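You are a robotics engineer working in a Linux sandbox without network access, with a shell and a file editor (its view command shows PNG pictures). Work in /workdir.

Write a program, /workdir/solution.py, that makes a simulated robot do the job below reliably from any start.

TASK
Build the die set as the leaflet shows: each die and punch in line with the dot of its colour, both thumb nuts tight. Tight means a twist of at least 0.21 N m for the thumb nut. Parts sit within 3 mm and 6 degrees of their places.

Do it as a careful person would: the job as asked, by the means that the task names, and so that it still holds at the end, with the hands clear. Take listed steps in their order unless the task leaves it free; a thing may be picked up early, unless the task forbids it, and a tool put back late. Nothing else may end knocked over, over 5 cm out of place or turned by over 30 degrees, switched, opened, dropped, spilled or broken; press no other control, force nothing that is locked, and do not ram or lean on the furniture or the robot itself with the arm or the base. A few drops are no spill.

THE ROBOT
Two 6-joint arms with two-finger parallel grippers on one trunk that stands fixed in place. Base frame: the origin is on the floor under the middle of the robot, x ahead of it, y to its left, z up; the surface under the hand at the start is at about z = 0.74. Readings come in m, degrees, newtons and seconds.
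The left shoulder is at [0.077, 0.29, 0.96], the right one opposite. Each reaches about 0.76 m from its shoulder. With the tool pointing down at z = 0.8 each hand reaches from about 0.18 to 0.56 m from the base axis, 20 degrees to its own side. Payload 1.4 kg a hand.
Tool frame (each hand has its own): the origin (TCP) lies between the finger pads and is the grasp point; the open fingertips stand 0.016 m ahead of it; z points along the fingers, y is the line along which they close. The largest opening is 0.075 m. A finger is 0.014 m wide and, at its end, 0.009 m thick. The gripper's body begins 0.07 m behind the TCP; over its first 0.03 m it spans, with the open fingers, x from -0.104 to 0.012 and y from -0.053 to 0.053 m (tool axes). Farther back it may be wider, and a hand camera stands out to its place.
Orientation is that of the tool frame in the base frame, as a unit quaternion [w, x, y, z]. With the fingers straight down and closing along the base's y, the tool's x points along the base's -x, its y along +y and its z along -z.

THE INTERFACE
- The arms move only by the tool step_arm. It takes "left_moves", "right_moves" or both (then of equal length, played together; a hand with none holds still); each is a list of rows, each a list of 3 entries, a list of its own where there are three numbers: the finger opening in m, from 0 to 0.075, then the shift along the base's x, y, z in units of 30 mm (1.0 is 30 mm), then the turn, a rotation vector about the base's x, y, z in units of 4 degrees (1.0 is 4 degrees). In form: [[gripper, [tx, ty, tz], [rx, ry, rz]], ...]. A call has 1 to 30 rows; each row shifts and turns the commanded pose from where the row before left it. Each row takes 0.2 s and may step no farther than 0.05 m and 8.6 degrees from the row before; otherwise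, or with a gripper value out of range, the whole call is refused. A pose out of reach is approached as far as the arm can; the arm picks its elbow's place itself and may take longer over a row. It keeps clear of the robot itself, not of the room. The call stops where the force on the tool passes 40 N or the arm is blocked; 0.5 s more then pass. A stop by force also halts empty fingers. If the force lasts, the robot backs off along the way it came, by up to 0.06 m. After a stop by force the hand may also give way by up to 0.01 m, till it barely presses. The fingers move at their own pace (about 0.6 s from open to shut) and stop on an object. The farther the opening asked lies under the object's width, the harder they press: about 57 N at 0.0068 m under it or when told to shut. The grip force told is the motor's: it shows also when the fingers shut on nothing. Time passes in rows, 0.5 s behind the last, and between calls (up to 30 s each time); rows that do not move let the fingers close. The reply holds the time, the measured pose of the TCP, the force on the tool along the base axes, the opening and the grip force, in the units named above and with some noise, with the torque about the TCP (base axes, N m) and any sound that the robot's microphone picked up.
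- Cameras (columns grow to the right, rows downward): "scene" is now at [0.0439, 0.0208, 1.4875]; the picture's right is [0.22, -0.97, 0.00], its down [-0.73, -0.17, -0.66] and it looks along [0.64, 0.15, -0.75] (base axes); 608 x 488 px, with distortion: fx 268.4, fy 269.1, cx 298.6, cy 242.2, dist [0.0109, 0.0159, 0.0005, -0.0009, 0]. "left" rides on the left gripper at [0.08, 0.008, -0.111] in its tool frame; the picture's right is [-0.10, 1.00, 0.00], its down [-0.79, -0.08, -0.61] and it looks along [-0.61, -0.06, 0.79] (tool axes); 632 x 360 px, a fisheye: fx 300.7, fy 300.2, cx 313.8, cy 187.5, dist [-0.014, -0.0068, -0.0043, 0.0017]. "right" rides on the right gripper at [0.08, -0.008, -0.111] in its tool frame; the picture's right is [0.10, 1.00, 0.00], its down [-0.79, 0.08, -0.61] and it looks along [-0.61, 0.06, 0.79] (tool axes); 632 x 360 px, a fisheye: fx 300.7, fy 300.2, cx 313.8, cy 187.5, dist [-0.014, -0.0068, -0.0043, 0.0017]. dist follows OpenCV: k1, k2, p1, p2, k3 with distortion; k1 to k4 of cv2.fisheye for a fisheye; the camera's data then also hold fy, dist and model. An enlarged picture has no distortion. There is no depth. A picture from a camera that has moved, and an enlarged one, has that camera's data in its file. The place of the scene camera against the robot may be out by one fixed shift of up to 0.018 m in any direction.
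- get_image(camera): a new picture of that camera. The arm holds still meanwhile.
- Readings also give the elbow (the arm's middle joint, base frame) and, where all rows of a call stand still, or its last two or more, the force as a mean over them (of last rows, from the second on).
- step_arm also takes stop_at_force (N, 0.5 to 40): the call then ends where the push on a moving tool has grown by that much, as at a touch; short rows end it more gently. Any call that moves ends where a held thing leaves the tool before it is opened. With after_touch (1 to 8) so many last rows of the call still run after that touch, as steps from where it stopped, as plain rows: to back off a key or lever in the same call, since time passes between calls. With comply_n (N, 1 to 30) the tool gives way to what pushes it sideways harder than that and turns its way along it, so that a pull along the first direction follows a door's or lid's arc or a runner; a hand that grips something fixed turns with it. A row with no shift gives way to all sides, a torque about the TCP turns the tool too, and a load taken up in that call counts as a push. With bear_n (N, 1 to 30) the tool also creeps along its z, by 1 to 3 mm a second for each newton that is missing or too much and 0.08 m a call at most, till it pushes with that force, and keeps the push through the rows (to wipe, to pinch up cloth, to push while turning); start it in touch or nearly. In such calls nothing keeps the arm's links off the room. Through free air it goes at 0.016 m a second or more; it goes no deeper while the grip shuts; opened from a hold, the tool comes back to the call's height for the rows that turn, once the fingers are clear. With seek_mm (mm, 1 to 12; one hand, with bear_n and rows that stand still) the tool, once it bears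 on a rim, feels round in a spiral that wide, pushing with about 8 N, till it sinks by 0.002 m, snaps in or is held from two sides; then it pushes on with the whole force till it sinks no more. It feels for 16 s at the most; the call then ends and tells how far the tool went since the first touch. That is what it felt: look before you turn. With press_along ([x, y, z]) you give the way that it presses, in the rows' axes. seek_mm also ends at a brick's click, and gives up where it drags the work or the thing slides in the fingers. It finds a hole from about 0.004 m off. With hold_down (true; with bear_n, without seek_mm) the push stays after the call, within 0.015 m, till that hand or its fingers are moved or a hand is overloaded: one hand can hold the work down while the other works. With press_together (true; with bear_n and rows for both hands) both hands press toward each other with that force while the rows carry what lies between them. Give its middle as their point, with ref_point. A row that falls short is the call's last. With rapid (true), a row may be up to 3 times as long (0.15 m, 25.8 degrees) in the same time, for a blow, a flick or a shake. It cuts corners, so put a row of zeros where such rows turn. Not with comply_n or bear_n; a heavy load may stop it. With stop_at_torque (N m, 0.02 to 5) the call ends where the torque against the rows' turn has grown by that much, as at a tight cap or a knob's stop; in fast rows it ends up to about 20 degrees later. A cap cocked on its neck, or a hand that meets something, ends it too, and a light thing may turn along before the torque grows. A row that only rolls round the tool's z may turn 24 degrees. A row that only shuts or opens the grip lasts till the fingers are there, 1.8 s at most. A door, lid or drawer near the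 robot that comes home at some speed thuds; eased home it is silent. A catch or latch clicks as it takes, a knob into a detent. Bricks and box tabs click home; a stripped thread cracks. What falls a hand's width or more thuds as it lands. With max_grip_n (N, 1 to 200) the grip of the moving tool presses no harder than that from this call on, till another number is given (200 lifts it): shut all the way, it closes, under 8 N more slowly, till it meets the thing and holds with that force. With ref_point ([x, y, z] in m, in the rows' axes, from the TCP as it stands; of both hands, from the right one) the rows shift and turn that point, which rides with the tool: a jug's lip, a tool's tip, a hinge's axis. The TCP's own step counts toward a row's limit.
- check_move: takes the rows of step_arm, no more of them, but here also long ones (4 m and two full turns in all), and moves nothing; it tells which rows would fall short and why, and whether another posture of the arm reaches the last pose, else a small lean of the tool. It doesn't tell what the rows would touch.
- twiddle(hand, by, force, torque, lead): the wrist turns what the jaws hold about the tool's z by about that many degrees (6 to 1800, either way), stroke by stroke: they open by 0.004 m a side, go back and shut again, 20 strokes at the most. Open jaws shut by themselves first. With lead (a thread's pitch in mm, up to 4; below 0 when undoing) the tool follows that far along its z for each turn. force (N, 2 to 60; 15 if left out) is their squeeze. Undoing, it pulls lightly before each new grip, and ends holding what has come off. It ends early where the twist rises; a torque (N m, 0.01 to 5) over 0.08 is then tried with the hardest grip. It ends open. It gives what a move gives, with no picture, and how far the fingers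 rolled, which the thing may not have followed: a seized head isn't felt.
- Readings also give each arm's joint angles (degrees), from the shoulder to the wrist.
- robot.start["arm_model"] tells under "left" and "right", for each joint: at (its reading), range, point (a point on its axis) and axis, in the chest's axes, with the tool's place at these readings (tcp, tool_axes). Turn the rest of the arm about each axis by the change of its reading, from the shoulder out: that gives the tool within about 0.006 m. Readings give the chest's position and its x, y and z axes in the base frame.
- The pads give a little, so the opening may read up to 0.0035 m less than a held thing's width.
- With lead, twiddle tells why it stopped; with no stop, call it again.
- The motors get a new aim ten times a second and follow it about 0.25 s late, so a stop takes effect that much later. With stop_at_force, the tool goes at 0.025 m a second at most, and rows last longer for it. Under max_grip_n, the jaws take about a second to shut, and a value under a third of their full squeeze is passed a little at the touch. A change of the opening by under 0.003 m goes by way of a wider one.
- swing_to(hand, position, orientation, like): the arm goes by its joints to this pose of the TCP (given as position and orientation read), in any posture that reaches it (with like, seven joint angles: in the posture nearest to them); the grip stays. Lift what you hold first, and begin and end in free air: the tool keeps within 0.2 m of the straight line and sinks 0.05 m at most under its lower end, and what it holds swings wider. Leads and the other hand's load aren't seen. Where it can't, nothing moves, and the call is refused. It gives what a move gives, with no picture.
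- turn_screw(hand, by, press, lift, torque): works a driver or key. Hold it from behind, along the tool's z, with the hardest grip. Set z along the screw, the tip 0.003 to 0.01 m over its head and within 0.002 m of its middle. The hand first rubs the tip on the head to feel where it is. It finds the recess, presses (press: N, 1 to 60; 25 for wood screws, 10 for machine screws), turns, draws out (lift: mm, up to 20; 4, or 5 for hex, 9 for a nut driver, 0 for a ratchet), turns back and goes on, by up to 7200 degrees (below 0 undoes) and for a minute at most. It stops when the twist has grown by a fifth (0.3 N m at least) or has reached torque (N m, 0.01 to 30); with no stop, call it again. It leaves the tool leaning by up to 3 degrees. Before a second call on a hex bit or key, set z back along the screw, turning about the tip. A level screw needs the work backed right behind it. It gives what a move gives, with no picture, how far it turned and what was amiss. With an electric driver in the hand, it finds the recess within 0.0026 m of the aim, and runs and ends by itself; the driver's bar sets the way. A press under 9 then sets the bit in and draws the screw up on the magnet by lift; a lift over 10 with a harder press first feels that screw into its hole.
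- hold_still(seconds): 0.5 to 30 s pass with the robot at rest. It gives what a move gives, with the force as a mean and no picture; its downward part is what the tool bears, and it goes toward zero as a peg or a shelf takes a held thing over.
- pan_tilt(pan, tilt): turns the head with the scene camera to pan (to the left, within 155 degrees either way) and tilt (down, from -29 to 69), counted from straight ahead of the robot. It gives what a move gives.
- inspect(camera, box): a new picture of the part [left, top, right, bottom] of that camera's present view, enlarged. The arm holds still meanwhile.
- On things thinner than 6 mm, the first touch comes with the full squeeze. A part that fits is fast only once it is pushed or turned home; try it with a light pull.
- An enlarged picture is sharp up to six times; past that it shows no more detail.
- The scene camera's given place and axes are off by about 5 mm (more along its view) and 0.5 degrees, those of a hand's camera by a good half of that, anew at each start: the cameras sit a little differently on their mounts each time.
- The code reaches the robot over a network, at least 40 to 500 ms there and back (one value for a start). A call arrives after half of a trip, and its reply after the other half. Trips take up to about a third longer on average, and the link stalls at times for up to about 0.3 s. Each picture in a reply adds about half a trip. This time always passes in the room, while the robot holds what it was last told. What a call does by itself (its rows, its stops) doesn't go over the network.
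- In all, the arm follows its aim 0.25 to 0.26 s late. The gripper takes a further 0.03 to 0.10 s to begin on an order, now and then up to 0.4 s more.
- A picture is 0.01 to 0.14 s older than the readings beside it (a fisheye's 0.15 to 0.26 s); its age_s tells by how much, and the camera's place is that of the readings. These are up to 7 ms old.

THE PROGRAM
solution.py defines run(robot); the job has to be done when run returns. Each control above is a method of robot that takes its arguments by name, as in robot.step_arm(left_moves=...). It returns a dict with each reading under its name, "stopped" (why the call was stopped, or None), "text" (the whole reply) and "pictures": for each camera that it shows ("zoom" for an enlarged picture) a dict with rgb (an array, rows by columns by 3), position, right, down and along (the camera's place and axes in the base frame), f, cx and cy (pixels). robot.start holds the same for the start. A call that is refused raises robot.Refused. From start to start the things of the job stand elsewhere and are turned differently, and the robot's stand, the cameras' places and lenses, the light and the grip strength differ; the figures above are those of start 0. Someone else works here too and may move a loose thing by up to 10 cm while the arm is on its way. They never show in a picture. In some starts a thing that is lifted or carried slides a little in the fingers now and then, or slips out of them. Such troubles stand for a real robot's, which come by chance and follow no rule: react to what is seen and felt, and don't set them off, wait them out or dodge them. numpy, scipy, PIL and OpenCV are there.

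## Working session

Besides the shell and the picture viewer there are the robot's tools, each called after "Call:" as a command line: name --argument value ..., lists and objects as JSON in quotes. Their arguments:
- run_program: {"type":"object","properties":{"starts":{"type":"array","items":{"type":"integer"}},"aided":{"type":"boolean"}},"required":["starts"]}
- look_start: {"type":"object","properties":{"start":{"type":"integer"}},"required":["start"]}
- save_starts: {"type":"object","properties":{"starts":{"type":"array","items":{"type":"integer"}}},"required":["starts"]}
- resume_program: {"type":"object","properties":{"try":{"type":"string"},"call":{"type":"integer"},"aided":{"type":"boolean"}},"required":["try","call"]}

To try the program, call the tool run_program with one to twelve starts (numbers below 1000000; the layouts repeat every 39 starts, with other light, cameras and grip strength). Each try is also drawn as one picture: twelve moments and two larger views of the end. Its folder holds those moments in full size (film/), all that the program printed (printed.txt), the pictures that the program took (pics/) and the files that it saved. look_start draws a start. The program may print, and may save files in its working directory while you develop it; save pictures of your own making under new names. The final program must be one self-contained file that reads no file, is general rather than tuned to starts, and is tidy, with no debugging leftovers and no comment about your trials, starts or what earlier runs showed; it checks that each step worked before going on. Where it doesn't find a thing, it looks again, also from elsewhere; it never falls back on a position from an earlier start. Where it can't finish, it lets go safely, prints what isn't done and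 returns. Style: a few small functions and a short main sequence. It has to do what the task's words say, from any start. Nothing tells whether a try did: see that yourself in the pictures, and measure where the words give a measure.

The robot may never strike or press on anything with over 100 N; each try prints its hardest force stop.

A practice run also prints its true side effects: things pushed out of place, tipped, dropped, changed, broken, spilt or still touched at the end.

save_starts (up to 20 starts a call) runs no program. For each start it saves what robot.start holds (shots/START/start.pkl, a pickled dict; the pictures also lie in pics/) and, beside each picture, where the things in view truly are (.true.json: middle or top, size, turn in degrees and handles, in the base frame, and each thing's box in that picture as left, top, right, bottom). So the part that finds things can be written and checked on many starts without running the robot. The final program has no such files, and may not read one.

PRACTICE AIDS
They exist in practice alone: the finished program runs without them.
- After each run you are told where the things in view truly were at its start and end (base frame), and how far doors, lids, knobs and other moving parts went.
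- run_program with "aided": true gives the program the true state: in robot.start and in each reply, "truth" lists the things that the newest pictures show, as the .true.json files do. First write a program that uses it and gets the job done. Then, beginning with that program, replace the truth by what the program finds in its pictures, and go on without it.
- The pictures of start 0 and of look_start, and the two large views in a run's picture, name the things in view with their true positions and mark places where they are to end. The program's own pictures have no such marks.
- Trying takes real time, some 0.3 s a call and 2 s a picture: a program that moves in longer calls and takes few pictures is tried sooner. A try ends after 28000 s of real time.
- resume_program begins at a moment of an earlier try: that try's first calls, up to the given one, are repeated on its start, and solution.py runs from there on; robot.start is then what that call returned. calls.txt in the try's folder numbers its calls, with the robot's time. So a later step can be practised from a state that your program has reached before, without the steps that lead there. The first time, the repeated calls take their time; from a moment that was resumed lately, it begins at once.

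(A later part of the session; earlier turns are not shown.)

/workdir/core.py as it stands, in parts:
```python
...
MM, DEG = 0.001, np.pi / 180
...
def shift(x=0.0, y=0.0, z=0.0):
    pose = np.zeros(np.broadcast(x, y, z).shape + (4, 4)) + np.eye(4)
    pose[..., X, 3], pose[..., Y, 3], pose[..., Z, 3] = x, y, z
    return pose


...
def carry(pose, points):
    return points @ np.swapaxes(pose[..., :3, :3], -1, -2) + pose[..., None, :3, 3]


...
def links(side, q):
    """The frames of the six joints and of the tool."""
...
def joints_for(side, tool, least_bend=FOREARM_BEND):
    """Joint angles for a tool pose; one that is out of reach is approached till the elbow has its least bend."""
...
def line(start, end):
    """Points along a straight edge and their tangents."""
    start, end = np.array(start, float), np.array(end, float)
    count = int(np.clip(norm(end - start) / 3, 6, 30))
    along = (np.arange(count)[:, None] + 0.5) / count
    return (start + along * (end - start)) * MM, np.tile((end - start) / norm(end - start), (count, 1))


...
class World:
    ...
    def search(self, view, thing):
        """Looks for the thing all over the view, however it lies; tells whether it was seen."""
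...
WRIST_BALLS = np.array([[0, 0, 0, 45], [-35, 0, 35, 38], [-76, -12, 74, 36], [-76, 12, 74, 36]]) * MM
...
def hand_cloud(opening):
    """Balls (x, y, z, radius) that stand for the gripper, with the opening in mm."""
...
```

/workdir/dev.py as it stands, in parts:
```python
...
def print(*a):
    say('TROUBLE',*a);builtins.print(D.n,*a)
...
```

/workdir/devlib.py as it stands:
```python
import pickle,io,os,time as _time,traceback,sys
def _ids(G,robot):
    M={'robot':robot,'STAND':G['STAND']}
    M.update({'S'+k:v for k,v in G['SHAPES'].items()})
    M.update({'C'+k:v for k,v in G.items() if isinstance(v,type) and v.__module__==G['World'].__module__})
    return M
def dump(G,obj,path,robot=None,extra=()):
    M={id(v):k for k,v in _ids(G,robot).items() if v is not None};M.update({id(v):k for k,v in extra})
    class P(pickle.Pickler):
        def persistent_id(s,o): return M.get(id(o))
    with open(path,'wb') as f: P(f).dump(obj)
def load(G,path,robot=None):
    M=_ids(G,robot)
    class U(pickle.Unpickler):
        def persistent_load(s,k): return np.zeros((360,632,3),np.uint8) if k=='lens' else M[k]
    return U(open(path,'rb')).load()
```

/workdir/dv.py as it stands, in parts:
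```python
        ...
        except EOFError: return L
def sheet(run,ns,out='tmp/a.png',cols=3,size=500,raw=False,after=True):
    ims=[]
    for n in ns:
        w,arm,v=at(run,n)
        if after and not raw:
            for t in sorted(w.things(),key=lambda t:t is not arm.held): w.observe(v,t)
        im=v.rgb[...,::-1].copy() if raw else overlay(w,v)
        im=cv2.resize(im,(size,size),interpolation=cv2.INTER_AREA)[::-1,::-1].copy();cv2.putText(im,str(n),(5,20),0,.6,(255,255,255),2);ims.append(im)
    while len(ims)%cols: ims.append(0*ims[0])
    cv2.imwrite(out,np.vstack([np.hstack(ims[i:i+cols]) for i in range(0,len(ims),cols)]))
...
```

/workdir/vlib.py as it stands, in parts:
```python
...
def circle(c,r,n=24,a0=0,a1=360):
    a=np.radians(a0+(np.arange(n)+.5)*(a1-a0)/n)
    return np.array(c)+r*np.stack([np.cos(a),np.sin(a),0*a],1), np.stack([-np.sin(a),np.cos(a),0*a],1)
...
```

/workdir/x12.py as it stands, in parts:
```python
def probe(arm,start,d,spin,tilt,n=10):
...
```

Call:
run_program --starts '[0]'

```text
start 0: the program ran to its end; ended at 195 s after 700 calls; force stops 0; side effects: none; picture: runs/039_start0/film.png
truly, at the start (base frame, m): die set base middle [0.438, 0.145, 0.804], turned -70.0 degrees; green die middle [0.385, -0.012, 0.752], turned 67.0 degrees; green punch middle [0.537, -0.145, 0.777], turned -102.0 degrees; red die middle [0.502, -0.097, 0.798], turned -102.0 degrees; red punch middle [0.52, -0.223, 0.777], turned -102.0 degrees; yellow die middle [0.477, -0.214, 0.798], turned -102.0 degrees; yellow punch middle [0.545, -0.106, 0.777], turned -102.0 degrees; blue die middle [0.647, -0.099, 0.752], turned -85.0 degrees; blue punch middle [0.528, -0.184, 0.777], turned -102.0 degrees; black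 stripper plate middle [0.498, 0.553, 0.756], turned -88.0 degrees; silver punch plate middle [0.574, 0.555, 0.757], turned -88.0 degrees; orange top plate middle [0.416, 0.6, 0.758], turned 86.0 degrees; bronze spacer middle [0.721, -0.112, 0.748], turned 26.0 degrees; purple spring middle [0.505, -0.307, 0.756], turned -63.0 degrees; bronze spacer middle [0.646, -0.244, 0.748], turned -6.0 degrees; purple spring middle [0.494, -0.017, 0.756], turned 74.0 degrees
truly, at the end (base frame, m): die set base middle [0.438, 0.145, 0.804], turned -70.0 degrees; green die middle [0.385, -0.012, 0.752], turned 67.0 degrees; green punch middle [0.537, -0.145, 0.777], turned -102.0 degrees; red die middle [0.502, -0.097, 0.798], turned -102.0 degrees; red punch middle [0.52, -0.223, 0.777], turned -102.0 degrees; yellow die middle [0.477, -0.214, 0.798], turned -102.0 degrees; yellow punch middle [0.545, -0.106, 0.777], turned -102.0 degrees; blue die middle [0.647, -0.099, 0.752], turned -85.0 degrees; blue punch middle [0.528, -0.184, 0.777], turned -102.0 degrees; black stripper plate middle [0.498, 0.553, 0.756], turned -88.0 degrees; silver punch plate middle [0.574, 0.555, 0.757], turned -88.0 degrees; orange top plate middle [0.416, 0.6, 0.758], turned 86.0 degrees; bronze spacer middle [0.721, -0.112, 0.748], turned 26.0 degrees; purple spring middle [0.505, -0.307, 0.756], turned -63.0 degrees; bronze spacer middle [0.646, -0.244, 0.748], turned -6.0 degrees; purple spring middle [0.494, -0.017, 0.756], turned 74.0 degrees
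left hand would fall short: row 18, 19, 20, 21, 22, 23, 24, 25, 26, 27, 28, 29 (row 18: the arm would meet the robot's body; short by 0.004 m and 0.0 degrees; no clear posture reaches the last pose from here)
left hand would fall short: row 11, 12, 13, 14, 15, 16, 17, 18, 19, 20, 21, 22, 23, 24, 25, 26, 27, 28, 29 (row 11: the arm would meet the robot's body; short by 0.005 m and 0.0 degrees; no clear posture reaches the last pose from here)
left hand would fall short: row 20, 21, 22, 23, 24, 25, 26, 27, 28, 29 (row 20: the arm would meet the robot's body; short by 0.004 m and 0.0 degrees; no clear posture reaches the last pose from here)
left hand would fall short: row 24, 25, 26, 27, 28, 29 (row 24: the arm would meet the robot's body; short by 0.005 m and 0.0 degrees; no clear posture reaches the last pose from here; it does with the tool turned by [-23.0, 13.0, -14.0] degrees about the base axes)
left hand would fall short: row 20, 21, 22, 23, 24, 25, 26, 27, 28, 29 (row 20: the arm would meet the robot's body; short by 0.004 m and 0.0 degrees; no clear posture reaches the last pose from here; it does with the tool turned by [-10.0, -7.0, -8.0] degrees about the base axes)
```

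```bash
cd /workdir && cat > t_probe.py <<'E'
from dv import *
import re,collections
O=pickle.load(open('runs/039_start0/probe.pkl','rb'));cnt=collections.Counter();B=[]
for poses,op,t in O:
    m=re.search(r'\(row (\d+): ([^;]*)',t);cnt[(m[2][:30],int(m[1])>6) if m else t[:30]]+=1
    if m and 'body' in m[2] and int(m[1])>6: B.append((poses[int(m[1])-6]@np.eye(4),op))
print(cnt)
lo,hi=np.array([-.2,-.43,.86]),np.array([.157,.43,.892])
def d(pts,r): return (norm(np.maximum(np.maximum(lo-pts,pts-hi),0),axis=-1)-r)
R=[]
for p,op in B:
    p=shift(1.5*MM)@p;b=hand_cloud(round(op/MM));D=d(carry(p,b[:,:3]),b[:,3]);F=links(1,joints_for(1,p));W=d(carry(F[3],WRIST_BALLS[:,:3]),WRIST_BALLS[:,3])
    z=b[:,2];cam=np.arange(len(b))>=len(b)-12
    R.append(np.r_[D[~cam&(z>-.05)].min(),D[~cam&(z<=-.05)].min(),D[-12:-10].min(),D[-10:-3].min(),D[-3:].min(),W.min()]/MM)
R=np.array(R)
for c,n in enumerate('finger palm cam bar motor wrist'.split()):
    m=R.argmin(1)==c
    if m.any(): print(n,m.sum(),np.percentile(R[m,c],[0,10,25,50,75,90,100]).round())
for i in np.argsort(-R.min(1))[:30]:
    p=B[i][0];print(R[i].round(),(joints_for(1,p)/DEG).round(),(p[:3,3]/MM).round(),'cam',(carry(p,np.array([[.088,0,-.121]]))[0]/MM).round())
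pickle.dump(B,open('tmp/B.pkl','wb'))
E
timeout 200 python t_probe.py; grep -n 'PALM\|SLIDE\|FINGER_STEPS' src/20_shapes.py
```

```text
Counter({("the arm would meet the robot's", True): 492, 'every row is in reach': 193, ("the arm would meet the robot's", False): 14, ('the arm would meet the other a', True): 1})
finger 185 [-0.  0.  5. 11. 18. 24. 40.]
palm 159 [-0.  5. 11. 15. 21. 28. 53.]
cam 95 [-3. -1.  2. 10. 16. 25. 56.]
bar 7 [ 2.  6. 11. 17. 21. 25. 28.]
motor 45 [-4.  4. 10. 16. 25. 37. 47.]
wrist 1 [39. 39. 39. 39. 39. 39. 39.]
[ 65.  59.  56.  70.  93. 165.] [-42.  59. 107.  66.  84.  16.] [194. 380. 758.] cam [233. 400. 901.]
[63. 53. 55. 68. 65. 93.] [  9.  46. 142.  23. 135. -56.] [212. 421. 764.] cam [233. 382. 907.]
[131.  89.  58.  53.  47.  68.] [ 51.  28. 135.   3. 129.  57.] [311. 106. 751.] cam [171.  68. 786.]
[65. 51. 57. 67. 44. 53.] [ -6.  44. 152.   0.  42.  77.] [218. 164. 753.] cam [236. 198. 897.]
[ 40.  45.  53.  57.  78. 165.] [  2.   4. 141.  45.  91.  -1.] [203. 298. 827.] cam [137. 299. 962.]
[134.  88.  54.  47.  40.  43.] [ 32.  16. 163. -38. 108.  22.] [314. 186. 760.] cam [168. 195. 790.]
[ 44.  40.  40.  52.  83. 151.] [ -1.  37. 132.  45. 116. -28.] [191. 393. 786.] cam [199. 377. 934.]
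[104.  68.  47.  41.  40.  57.] [ 65.  40. 111. -11. 112.  32.] [ 299. -120.  770.] cam [169. -50. 796.]
[67. 49. 54. 64. 40. 53.] [ 65.  70.  77.  81. 105. -19.] [221.  94. 755.] cam [233.  61. 900.]
[135.  88.  53.  48.  42.  39.] [-33.  17. 163. -44.  79. -22.] [317. 445. 766.] cam [172. 418. 791.]
[ 81.  38. 104.  85.  40.  73.] [ 55.  37. 121.  37.  99. -55.] [248. 140. 747.] cam [283. 182. 886.]
[112.  82.  37.  42.  64.  92.] [ 44.  23. 138.  11. 124.  65.] [302. 149. 758.] cam [177.  84. 808.]
[48. 37. 67. 80. 54. 95.] [ 63.  67.  63.  80.  82. -22.] [206.  -3. 764.] cam [244.  33. 904.]
[ 36.  41.  45.  53.  84. 161.] [-30.  35. 121.  58.  90.  -9.] [188. 382. 802.] cam [179. 394. 951.]
[ 42.  36.  44.  57.  77. 120.] [ 37.  36. 126.  29.  55.  85.] [197.  34. 776.] cam [211.  19. 925.]
[ 36.  46.  56.  63.  90. 165.] [ 33.  38. 116.  56.  65.  37.] [182. 107. 809.] cam [188. 108. 958.]
[ 36.  38.  37.  45.  82. 156.] [-15.  28. 132.  49.  88.  12.] [191. 319. 793.] cam [179. 302. 941.]
[ 36.  48.  87.  96.  97. 130.] [53. 55. 88. 32. 37. 98.] [ 203. -157.  818.] cam [ 238. -128.  961.]
[ 36.  38.  41.  48.  83. 146.] [ 43.  40. 110.  50.  61.  49.] [179.  40. 798.] cam [175.  43. 948.]
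[65. 34. 77. 74. 37. 58.] [ 69.  70.  53.  72.  93. -31.] [236. -72. 748.] cam [257. -18. 886.]
[ 34.  41.  59.  69.  90. 167.] [-19.  35. 125.  58.  80.  11.] [197. 310. 806.] cam [202. 316. 955.]
[124.  76.  48.  42.  34.  43.] [-42.  14. 162. -43.  82.  -2.] [302. 490. 782.] cam [180. 406. 799.]
[50. 41. 33. 45. 56. 94.] [ 32.  41. 135.  41. 122. -23.] [215. 324. 779.] cam [201. 291. 925.]
[ 37.  33.  37.  48.  77. 137.] [ 43.  43. 110.  60.  87.   1.] [194. 159. 784.] cam [194. 167. 934.]
[61. 54. 33. 47. 79. 81.] [ 34.  43. 136.  -0.  39.  86.] [194.  22. 767.] cam [208.  61. 910.]
[ 32.  59.  84.  92. 106. 195.] [ 17.  46. 114.  70.  71.  22.] [185. 186. 820.] cam [228. 182. 963.]
[39. 32. 70. 81. 65. 96.] [ 19.  35. 142.  16.  46.  89.] [206.  93. 775.] cam [244. 101. 920.]
[65. 34. 31. 45. 34. 43.] [ 13.  24. 161. -13.  60.  96.] [224. 139. 758.] cam [209. 126. 906.]
[ 57.  31. 137. 104.  51.  90.] [ 52.  30. 126.  23.  83. -70.] [260.  80. 744.] cam [316. 165. 853.]
[63. 32. 71. 66. 31. 55.] [ 60.  49. 107.  56. 104. -36.] [227. 139. 758.] cam [249. 143. 905.]
156:FINGER_STEPS = [  # the room that a finger takes up, as blocks: x from and to, thickness, z from and to
159:PALM = Solid([(x, side * y, z) for x, y in ((10.5, 24), (4, 36), (-13, 49.5), (-77, 49.5), (-97, 28))
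161:SLIDE = box((-76, -12), (-49.5, 49.5), (-70, -63))
162:FINGER_OUTLINES = Shape([PALM], edges=[
```

```bash
cd /workdir && cat > t_probe2.py <<'E'
from dv import *
import re,collections
O=pickle.load(open('runs/039_start0/probe.pkl','rb'))
lo,hi=np.array([-.2,-.43,.86]),np.array([.157,.43,.892])
def d(pts,r): return (norm(np.maximum(np.maximum(lo-pts,pts-hi),0),axis=-1)-r)
im=np.full((900,1500,3),255,np.uint8)
for poses,op,t in O:
    m=re.search(r'\(row (\d+): ([^;]*)',t)
    if m and (int(m[1])<=6 or 'body' not in m[2]): continue
    p=poses[int(m[1])-6] if m else poses[-1];b=hand_cloud(round(op/MM));P=carry(p,b[:,:3]);D=d(P,b[:,3]);i=D.argmin();g=D[i]/MM
    c=(0,160,0) if not m else (0,0,255) if P[i,2]<.865 else (255,0,0)
    cv2.circle(im,(int(300+P[i,1]*1000),int(400-g*5)),2,c,-1)
    cv2.circle(im,(int(1200+(P[i,2]-.876)*3000),int(400-g*5)),2,c,-1)
    col=(0,160,0) if not m else tuple(int(x) for x in cv2.applyColorMap(np.uint8([[np.clip(g*6,0,255)]]),cv2.COLORMAP_JET)[0,0]);j=np.random.normal(size=2)*4
    cv2.circle(im,(int(300+b[i,0]*2000+j[0]),int(520-b[i,2]*2000+j[1])),3,col,-1 if m else 1)
    cv2.circle(im,(int(800+b[i,1]*2000+j[0]),int(520-b[i,2]*2000+j[1])),3,col,-1 if m else 1)
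for g in range(0,70,10): cv2.line(im,(0,400-g*5),(1500,400-g*5),(200,200,200));cv2.putText(im,str(g),(0,400-g*5),0,.4,(0,0,0))
for y in range(-200,600,100): cv2.putText(im,str(y),(300+y,440),0,.4,(0,0,0))
cv2.imwrite('tmp/a.png',im)
E
timeout 200 python t_probe2.py
```

```text
(no output)
```

View /workdir/tmp/a.png

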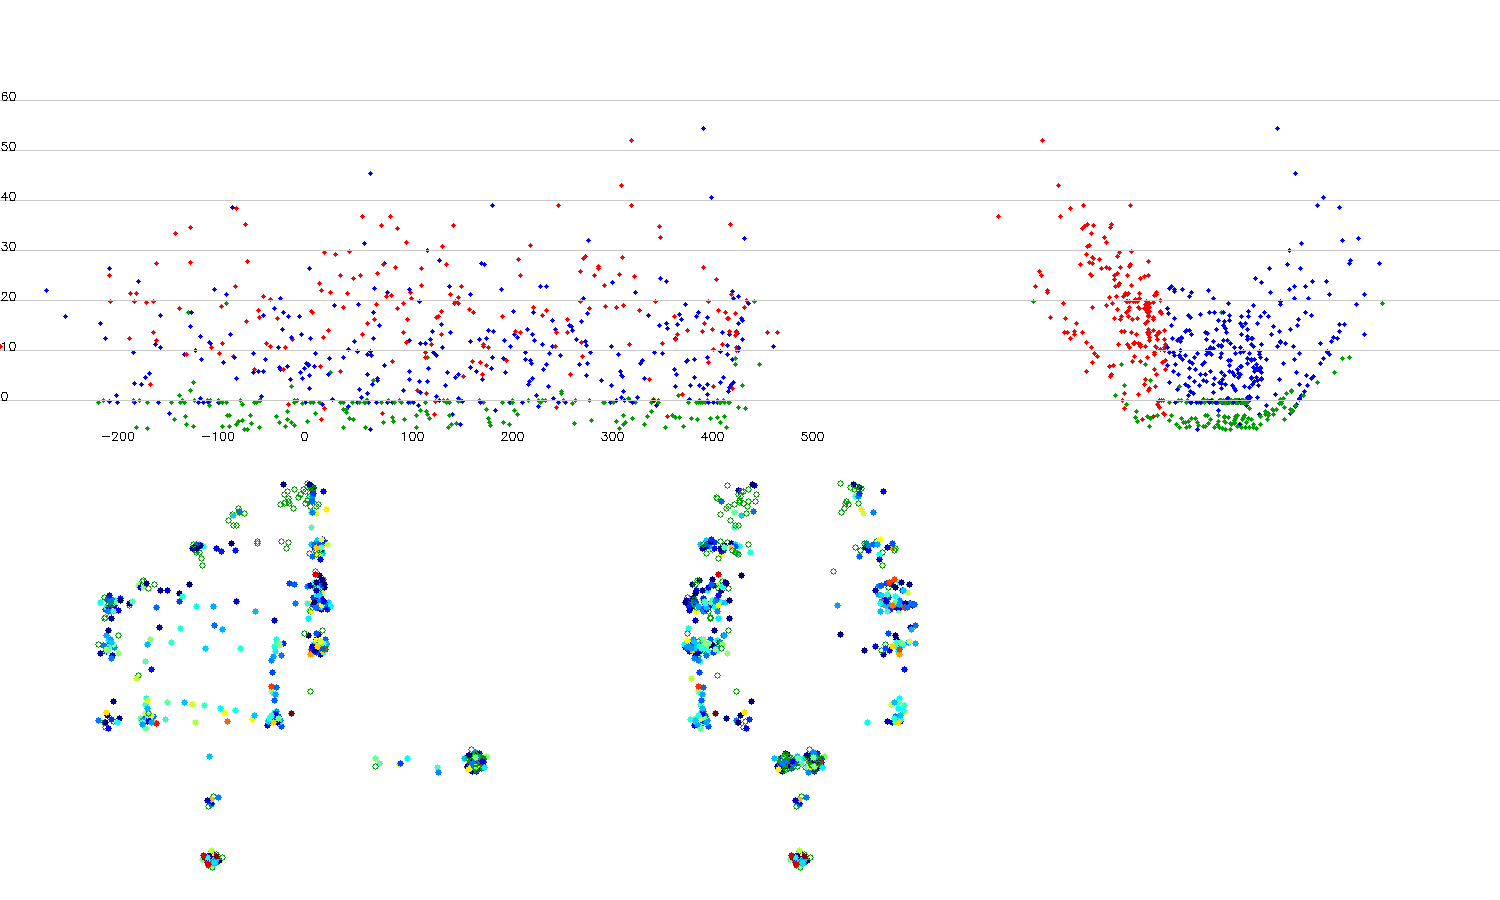

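```bash
cd /workdir && cat > t_probe3.py <<'E'
from dv import *
import re
from scipy.optimize import least_squares
O=pickle.load(open('runs/039_start0/probe.pkl','rb'))
lo,hi=np.array([-.2,-.43,.86])*1000,np.array([.157,.43,.892])*1000
Bp,Ok=[],[]
for poses,op,t in O:
    m=re.search(r'\(row (\d+): ([^;]*)',t)
    if m and (int(m[1])<=6 or 'body' not in m[2]): continue
    if m:
        s=float(re.search(r'short by ([\d.]+)',t)[1]);Bp.append(shift(s)@poses[int(m[1])-6])
    else: Ok.append(poses[-1])
A=np.array(Bp+Ok);nb=len(Bp);W=links(1,joints_for(1,A))[3];A[:,:3,3]*=1000;W[:,:3,3]*=1000
def sd(p):
    e=np.maximum(lo-p,p-hi);return norm(np.maximum(e,0),axis=-1)+np.minimum(e.max(-1),0)
def G(x):
    S=x.reshape(-1,4);return np.c_[sd(carry(A,S[:-1,:3]))-S[:-1,3],sd(carry(W,S[-1:,:3]))-S[-1:,3]]
def res(x):
    g=G(x).min(1);return np.r_[g[:nb],np.minimum(g[nb:],0)]
rng=np.random.default_rng(0)
x=np.array([[-30,0,-80,75],[88,0,-121,20],[-20,0,-10,40],[-44,0,-160,60],[0,0,0,50]],float).ravel()
for K in range(6):
    best=None
    for tr in range(1 if K==0 else 10):
        x0=x if K==0 else np.r_[rng.uniform([-80,-30,-170,20],[60,30,0,60]),x+rng.normal(size=len(x))*4]
        r=least_squares(res,x0,loss='soft_l1',f_scale=2,max_nfev=60)
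        if best is None or r.cost<best.cost: best=r
    x=best.x;e=res(x);print(len(x)//4,round(best.cost),np.percentile(e[:nb],[1,10,50,90,99]).round(1),np.percentile(e[nb:],[1,10]).round(1))
    print(np.c_[x.reshape(-1,4).round(),np.bincount(G(x)[:nb].argmin(1),minlength=len(x)//4)].astype(int).tolist())
E
timeout 400 python t_probe3.py
```

```text
5 8247 [-20.4  -9.9   1.7  16.8  31.4] [-31.  -15.6]
[[-37, -1, -83, 78, 315], [54, 7, -128, 41, 103], [57, 32, -8, 4, 57], [-56, 10, -134, 55, 11], [-37, -7, 4, 73, 6]]
6 7332 [-17.7  -9.    1.5  14.7  26.7] [-28.  -15.1]
[[92, -48, -24, -2, 54], [-41, 0, -85, 78, 278], [53, 8, -129, 41, 103], [52, 46, -1, -3, 42], [-44, -9, -126, 38, 0], [7, -135, 52, 0, 15]]
7 6479 [-16.8  -8.2   1.4  13.6  24. ] [-28.1 -13.3]
[[-166, 530, -161, -101, 0], [88, -42, -23, -3, 48], [-37, 1, -82, 76, 237], [57, 8, -129, 38, 80], [52, 45, -1, -3, 39], [-82, -66, -98, 11, 44], [46, -432, 74, -2, 44]]
8 6076 [-16.1  -7.8   1.   12.9  22.7] [-27.6 -12.7]
[[2, -104, -21, -10, 28], [-146, 620, -277, -218, 0], [92, -44, -25, -4, 43], [-39, 1, -85, 76, 211], [57, 8, -128, 38, 84], [50, 47, -2, -3, 39], [-82, -66, -98, 11, 42], [48, -430, 76, -3, 45]]
9 5824 [-16.2  -8.4   1.1  11.6  22.9] [-27.2 -12.8]
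[[38, -64, -17, -6, 22], [-24, -113, -17, -10, 24], [167, 40, -911, -615, 0], [94, -44, -25, -5, 34], [-39, 1, -87, 76, 205], [57, 8, -128, 38, 84], [49, 48, -2, -3, 38], [-85, -75, -97, 6, 40], [48, -430, 76, -3, 45]]
10 5338 [-13.8  -7.5   1.1  11.9  21.8] [-26.5 -10.5]
[[91, 75, -49, -6, 32], [70, -69, 7, -8, 15], [-16, -125, -21, -9, 32], [570, 427, -1156, 403, 0], [91, -45, -26, -5, 34], [-43, -1, -89, 74, 168], [58, 7, -129, 37, 83], [33, 53, -13, 1, 44], [-85, -73, -96, 6, 39], [46, -431, 78, -3, 45]]
```

```bash
cd /workdir && cat > t_probe4.py <<'E'
from dv import *
import re
O=pickle.load(open('runs/039_start0/probe.pkl','rb'))
lo,hi=np.array([-.2,-.43,.86]),np.array([.157,.43,.892]);A=[]
for poses,op,t in O:
    m=re.search(r'\(row (\d+): ([^;]*)',t)
    if m and (int(m[1])<=6 or 'body' not in m[2]): continue
    A.append(shift(float(re.search(r'short by ([\d.]+)',t)[1]))@poses[int(m[1])-6] if m else poses[-1])
g=np.mgrid[-160:161:4,-100:101:4,-240:61:4].astype(np.float32);P=g.reshape(3,-1).T*np.float32(MM);cnt=np.zeros(len(P),int)
for p in A:
    Q=carry(p.astype(np.float32),P);cnt+=((Q>lo)&(Q<hi)).all(1)
cnt=cnt.reshape(g.shape[1:]);S=np.clip(255-cnt*60,0,255).astype(np.uint8)
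b=hand_cloud(42);ims=[]
def big(a): return cv2.cvtColor(cv2.resize(a,None,fx=4,fy=4,interpolation=cv2.INTER_NEAREST),cv2.COLOR_GRAY2BGR)
for y in (-60,-40,0,40,60):
    im=big(S[:,(y+100)//4,:].T.copy())
    for x,_,z,r in b[np.abs(b[:,1]*1000-y)<12]*1000: cv2.circle(im,(int(x+162),int(z+242)),int(r),(0,0,255))
    cv2.putText(im,f'y{y}',(0,15),0,.5,(0,255,0));ims.append(im)
row=[]
for z in (-200,-160,-120,-80,-40,-20,0,12,28,40):
    im=big(S[:,:,(z+240)//4].T.copy())
    for x,y,_,r in b[np.abs(b[:,2]*1000-z)<12]*1000: cv2.circle(im,(int(x+162),int(y+102)),int(r),(0,0,255))
    cv2.putText(im,f'z{z}',(0,15),0,.5,(0,255,0));row.append(im)
cv2.imwrite('tmp/a.png',np.vstack([np.hstack(ims),np.hstack(row[:5]),np.hstack(row[5:])]))
E
timeout 400 python t_probe4.py
```

```text
(no output)
```

View /workdir/tmp/a.png

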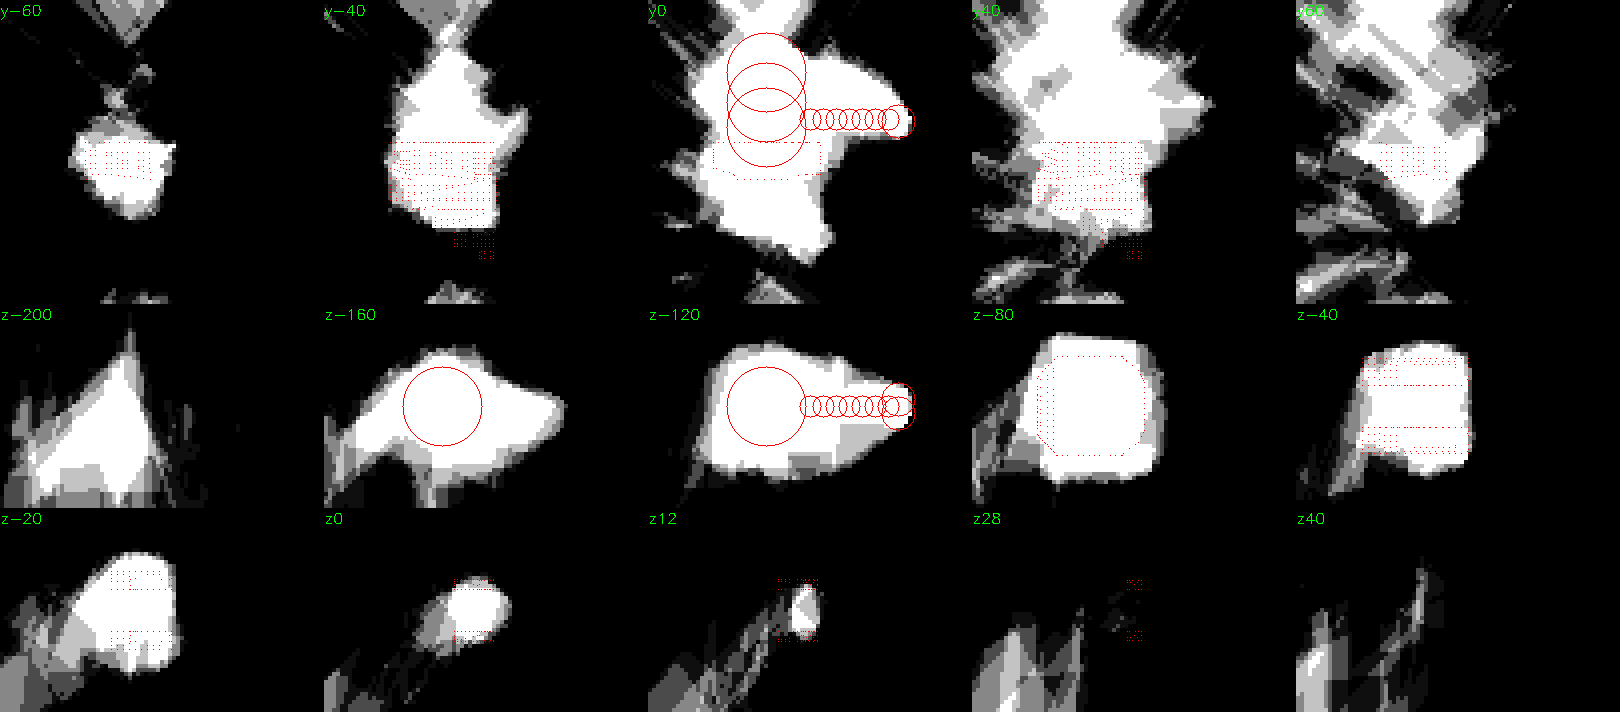

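```bash
cd /workdir && sed -i 's/lo,hi=np.array(\[-.2,-.43,.86\])/lo,hi=np.array([-.2,-.43,.5])/' t_probe.py t_probe2.py t_probe3.py t_probe4.py && timeout 100 python t_probe.py | head -20 && cat > t_probe5.py <<'E'
from dv import *
import re
O=pickle.load(open('runs/039_start0/probe.pkl','rb'));im=np.zeros((300,300),np.float32);im2=np.zeros((900,300),np.float32)
for poses,op,t in O:
    m=re.search(r'\(row (\d+): ([^;]*)',t)
    if m and (int(m[1])<=6 or 'body' not in m[2]): continue
    p=shift(float(re.search(r'short by ([\d.]+)',t)[1]))@poses[int(m[1])-6] if m else poses[-1]
    b=hand_cloud(round(op/MM));P=carry(p,b[:,:3])*1000;a=np.zeros_like(im);a2=np.zeros_like(im2)
    for (x,y,z),r in zip(P,b[:,3]*1000):
        if abs(y)<420: cv2.circle(a,(int(x),int(1000-z)),int(r)+1,1,-1)
        if z<840: cv2.circle(a2,(int(x),int(600-y)),int(r)+1,1,-1)
    im+=a;im2+=a2
f=lambda im:cv2.cvtColor(np.clip(np.sqrt(im)*50,0,255).astype(np.uint8),cv2.COLOR_GRAY2BGR)
A=cv2.resize(f(im),None,fx=3,fy=3,interpolation=0);cv2.rectangle(A,(0,324),(471,420),(0,0,255));B=f(im2);cv2.line(B,(157,0),(157,900),(0,0,255))
cv2.imwrite('tmp/a.png',np.hstack([A,B]))
E
timeout 100 python t_probe5.py
```

```text
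Counter({("the arm would meet the robot's", True): 492, 'every row is in reach': 193, ("the arm would meet the robot's", False): 14, ('the arm would meet the other a', True): 1})
finger 257 [-0.  0.  5.  9. 14. 19. 36.]
palm 129 [-0.  4.  7. 11. 16. 20. 24.]
cam 94 [-12.  -8.  -3.   1.   4.  10.  19.]
motor 12 [-4.  0.  3.  6.  7.  7. 10.]
[ 36.  45.  53.  57.  78. 165.] [  2.   4. 141.  45.  91.  -1.] [203. 298. 827.] cam [137. 299. 962.]
[ 28.  39.  58.  68.  87. 174.] [ 29. -16. 144.  40.  90.  -5.] [224. 214. 867.] cam [130. 275. 967.]
[ 26.  36.  53.  64.  86. 177.] [ -7. -16. 146.  43.  99.  24.] [221. 328. 859.] cam [135. 262. 963.]
[24. 24. 99. 88. 46. 66.] [ 44.  22. 145. -11.  60. -57.] [242.  50. 753.] cam [278. 189. 795.]
[25. 24. 55. 68. 48. 93.] [  9.  46. 142.  23. 135. -56.] [212. 421. 764.] cam [233. 382. 907.]
[ 26.  24.  84.  79.  47. 112.] [ 34.  24. 135.  50. 105. -47.] [212. 289. 810.] cam [239. 306. 956.]
[23. 25. 81. 88. 53. 82.] [ 65.  54.  82.   4.  50. -25.] [ 209. -242.  790.] cam [ 260. -101.  792.]
[ 23.  34.  84.  85.  79. 168.] [-46.  31. 116.  65.  81.  13.] [209. 406. 835.] cam [204. 398. 984.]
[23. 24. 71. 68. 49. 88.] [ 45.  47. 118.  67. 115. -15.] [212. 261. 817.] cam [221. 209. 958.]
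[ 25.  23. 135.  97.  44. 101.] [ 37.   5. 151.   7.  75. -85.] [272. 141. 787.] cam [313. 254. 875.]
[ 25.  23.  85.  87.  49. 113.] [ 46.  20. 126.  49.  87. -47.] [218. 171. 813.] cam [250. 238. 943.]
[ 23.  24. 116.  94.  47. 102.] [ 61.  34. 106.  31.  82. -52.] [254. -30. 787.] cam [295.  73. 888.]
[23. 27. 25. 41. 55. 98.] [-34.  32. 136.  33.  80.  30.] [212. 343. 751.] cam [204. 309. 896.]
[22. 27. 67. 80. 53. 95.] [ 63.  67.  63.  80.  82. -22.] [206.  -3. 764.] cam [244.  33. 904.]
[ 22.  24. 145. 107.  53. 123.] [  15.    4.  150.   26.   70. -111.] [263. 230. 785.] cam [323. 336. 871.]
```

View /workdir/tmp/a.png

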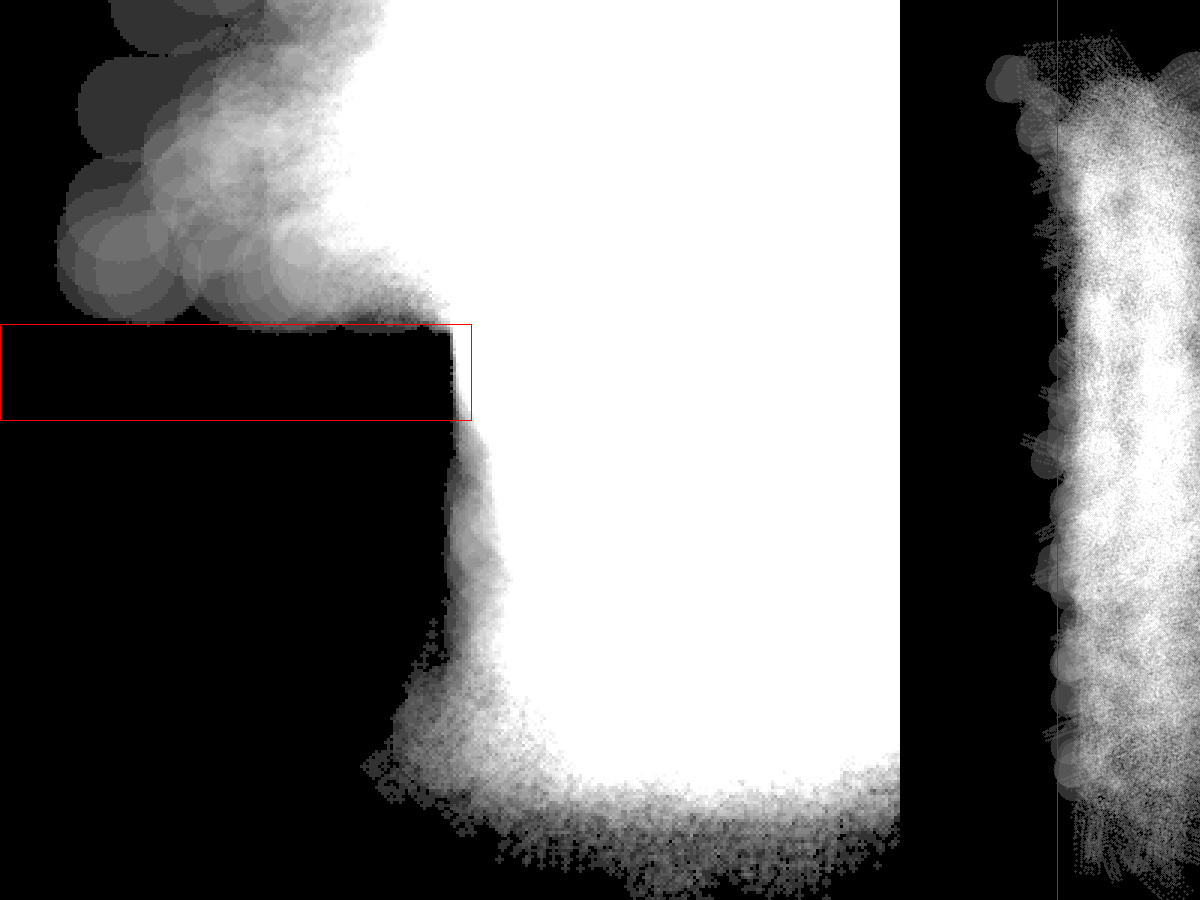

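```bash
cd /workdir && cat > t_probe6.py <<'E'
from dv import *
import re
from scipy.optimize import least_squares
O=pickle.load(open('runs/039_start0/probe.pkl','rb'))
Bp,Ok=[],[]
for poses,op,t in O:
    m=re.search(r'\(row (\d+): ([^;]*)',t)
    if m and (int(m[1])<=6 or 'body' not in m[2]): continue
    p=shift(float(re.search(r'short by ([\d.]+)',t)[1]))@poses[int(m[1])-6] if m else poses[-1]
    c=carry(p,np.array([[.088,0,-.121]]))[0]
    if norm(c-[.06,.3,.96])<.1 or p[1,3]>.36: continue
    (Bp if m else Ok).append(p)
A=np.array(Bp+Ok);nb=len(Bp);A[:,:3,3]*=1000;print(nb,len(Ok))
def G(x):
    lo,hi=np.array([-200,-430,x[-1]]),np.array([x[-2],430,892])
    S=x[:-2].reshape(-1,4);p=carry(A,S[:,:3]);p=np.r_[p[None],carry(A,S[:,:3]*[1,-1,1])[None]]
    e=np.maximum(lo-p,p-hi);return (norm(np.maximum(e,0),axis=-1)+np.minimum(e.max(-1),0)).min(0)-S[:,3]
def res(x):
    g=G(x).min(1);return np.r_[g[:nb],np.minimum(g[nb:],0),(x[-2]-150)*.3]
rng=np.random.default_rng(0)
x=np.r_[np.array([[-10,40,-80,35],[-80,40,-80,30],[88,5,-121,20]],float).ravel(),150,780]
for K in range(4):
    best=None
    for tr in range(1 if K==0 else 10):
        x0=x if K==0 else np.r_[rng.uniform([-80,0,-170,10],[20,50,0,40]),x+rng.normal(size=len(x))*2]
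        r=least_squares(res,x0,loss='soft_l1',f_scale=2,max_nfev=60)
        if best is None or r.cost<best.cost: best=r
    x=best.x;e=res(x);print(len(x)//4,round(best.cost),np.percentile(e[:nb],[1,10,50,90,99]).round(1),np.percentile(e[nb:],[1,10]).round(1),x[-2:])
    print(np.c_[x[:-2].reshape(-1,4).round(),np.bincount(G(x)[:nb].argmin(1),minlength=len(x)//4)].astype(int).tolist())
E
timeout 400 python t_probe6.py
```

```text
389 160
3 2526 [-9.4 -4.8  0.4  8.4 26.3] [-8.9 -3.3] [199.743 750.483]
[[-10, 35, -9, -10, 213], [-72, 33, -64, -1, 120], [82, 0, -116, -18, 56]]
4 1654 [-7.9 -4.   0.2  4.1 27.5] [-6.6 -0.5] [206.52  741.396]
[[-1, 54, -48, -30, 77], [-10, 34, -4, -18, 164], [-78, 34, -59, -10, 98], [97, -1, -121, -35, 50]]
5 1332 [-6.7 -3.9  0.1  3.6 12.5] [-5.6 -0.1] [207.355 746.322]
[[-40, 6, -178, -8, 7], [0, 52, -48, -29, 87], [-10, 34, -2, -20, 157], [-81, 40, -55, -17, 88], [94, -1, -120, -34, 50]]
6 1289 [-6.5 -3.3  0.1  3.4 14.1] [-5.  -0.2] [202.741 747.541]
[[-55, 21, -111, -4, 9], [-41, 6, -182, -6, 6], [2, 55, -48, -28, 88], [-8, 36, -1, -18, 154], [-83, 44, -55, -16, 84], [96, 0, -124, -32, 48]]
```

```bash
cd /workdir && sed -n 150,165p src/20_shapes.py && cat > t_probe7.py <<'E'
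from dv import *
import re
O=pickle.load(open('runs/039_start0/probe.pkl','rb'))
Bp,Ok=[],[]
for poses,op,t in O:
    m=re.search(r'\(row (\d+): ([^;]*)',t)
    if m and (int(m[1])<=6 or 'body' not in m[2]): continue
    p=shift(float(re.search(r'short by ([\d.]+)',t)[1]))@poses[int(m[1])-6] if m else poses[-1]
    c=carry(p,np.array([[.088,0,-.121]]))[0]
    if norm(c-[.06,.3,.96])<.1 or p[1,3]>.36: continue
    (Bp if m else Ok).append((p,op))
nb=len(Bp);pickle.dump((Bp,Ok),open('tmp/B.pkl','wb'))
def gaps(p,op,zlo,zhi):
    lo,hi=np.array([-.2,-.43,zlo]),np.array([.157,.43,zhi]);b=hand_cloud(op);P=carry(p,b[:,:3]);e=np.maximum(lo-P,P-hi)
    D=(norm(np.maximum(e,0),axis=-1)+np.minimum(e.max(-1),0)-b[:,3])/MM
    return D[:-12].min(),D[-12:-3].min(),D[-3:].min()
for op in (None,0,40,56,75):
  for zlo,zhi in((.78,.892),(.76,.892),(.80,.892),(.78,.88)):
    R=np.array([gaps(p,round(o/MM) if op is None else op,zlo,zhi) for p,o in Bp+Ok]);m=R[:nb,0]<R[:nb,1]+10
    print(op,zlo,zhi,'hand',np.percentile(R[:nb][m,0],[2,10,25,50,75,90,98]).round(),'cam',np.percentile(R[:nb][~m,1],[2,10,25,50,75,90,98]).round(),'ok',np.percentile(R[nb:,0],[2,10,25]).round())
E
timeout 400 python t_probe7.py
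```

```text
        return [(x, side * (opening / 2 + y), z) for x in (back, front) for y in (0, thickness)]

    return [Solid(section(16.5, -7, 6.5, 6) + section(-12, -31, 10, 10)),
            Solid(section(-12, -31, 10, 10) + section(-32, -54, 11, 18) + section(-64, -104, 12, 27))]


FINGER_STEPS = [  # the room that a finger takes up, as blocks: x from and to, thickness, z from and to
    (-7, 7, 9, 4, 16.5), (-32, 7.5, 10, -13, 4.5), (-51, 9.5, 18, -33, -13), (-79, 9.5, 24, -42, -33),
    (-96, 10, 26.5, -64, -42)]
PALM = Solid([(x, side * y, z) for x, y in ((10.5, 24), (4, 36), (-13, 49.5), (-77, 49.5), (-97, 28))
              for side in (-1, 1) for z in (-100, -68 if x > -90 else -74)])
SLIDE = box((-76, -12), (-49.5, 49.5), (-70, -63))
FINGER_OUTLINES = Shape([PALM], edges=[
    line(*[(x, side * (37.5 + y), z) for x, y, z in ends]) for side in (-1, 1) for ends in (
        [(4, 0, 16.6), (-5, 0, 16.6)], [(-8, 0, 14.5), (-26, 0, -6.5)], [(6.8, 2.4, 12.5), (10, 4.6, -13)])])

None 0.78 0.892 hand [-0.  4.  9. 14. 17. 22. 27.] cam [-8. -7. -3.  1.  5.  7. 11.] ok [-6. -5. -4.]
None 0.76 0.892 hand [-2.  3.  9. 14. 17. 22. 26.] cam [-8. -7. -3.  1.  5.  7. 11.] ok [-6. -5. -4.]
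None 0.8 0.892 hand [ 0.  6. 10. 14. 18. 22. 27.] cam [-8. -7. -3.  2.  6.  7. 11.] ok [-6. -5. -4.]
None 0.78 0.88 hand [ 1.  7. 10. 14. 19. 23. 27.] cam [-9. -7. -5.  1.  5.  7.  8.] ok [-5. -2.  1.]
0 0.78 0.892 hand [ 4. 10. 15. 21. 26. 30. 37.] cam [-8. -7. -1.  3.  6. 10. 15.] ok [-4. -1.  4.]
0 0.76 0.892 hand [ 1. 10. 15. 21. 26. 30. 37.] cam [-8. -7. -2.  2.  6. 10. 15.] ok [-4. -1.  4.]
0 0.8 0.892 hand [ 4. 11. 16. 22. 26. 31. 37.] cam [-8. -6. -1.  4.  7. 12. 16.] ok [-4. -1.  4.]
0 0.78 0.88 hand [ 8. 12. 17. 23. 27. 31. 37.] cam [-8. -7. -2.  3.  7. 12. 16.] ok [ 0.  4. 10.]
40 0.78 0.892 hand [-1.  4. 10. 15. 20. 22. 23.] cam [-8. -7. -3.  1.  5.  8.  9.] ok [-8. -5. -3.]
40 0.76 0.892 hand [-1.  4. 10. 15. 20. 22. 23.] cam [-8. -7. -3.  1.  5.  8.  9.] ok [-8. -5. -3.]
40 0.8 0.892 hand [-0.  6. 11. 16. 20. 22. 24.] cam [-8. -7. -3.  2.  6.  8.  9.] ok [-8. -5. -3.]
40 0.78 0.88 hand [ 1.  8. 12. 16. 20. 22. 24.] cam [-9. -7. -4.  1.  5.  7.  8.] ok [-6. -3.  1.]
56 0.78 0.892 hand [-4.  1.  7. 10. 14. 15. 16.] cam [-9. -7. -5.  0.  5.  7.  8.] ok [-15.  -9.  -5.]
56 0.76 0.892 hand [-6.  1.  6. 10. 14. 15. 16.] cam [-9. -7. -5.  0.  5.  7.  8.] ok [-15.  -9.  -5.]
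56 0.8 0.892 hand [-4.  2.  8. 11. 14. 16. 19.] cam [-8. -7. -3.  2.  6.  7.  8.] ok [-15.  -9.  -5.]
56 0.78 0.88 hand [-2.  4.  8. 11. 14. 15. 16.] cam [-9. -7. -5.  1.  5.  7.  8.] ok [-9. -6. -0.]
75 0.78 0.892 hand [-9. -4. -0.  5.  6.  7. 16.] cam [-9. -8. -5. -0.  5.  6.  8.] ok [-19. -14.  -9.]
75 0.76 0.892 hand [-11.  -5.  -0.   5.   6.   7.  15.] cam [-9. -8. -5. -0.  5.  6.  8.] ok [-19. -14.  -9.]
75 0.8 0.892 hand [-9. -3.  1.  5.  6.  7. 17.] cam [-8. -7. -4.  2.  5.  7.  8.] ok [-19. -14.  -9.]
75 0.78 0.88 hand [-6. -2.  1.  5.  6.  7. 17.] cam [-9. -8. -5. -0.  5.  6.  8.] ok [-14.  -9.  -3.]
```

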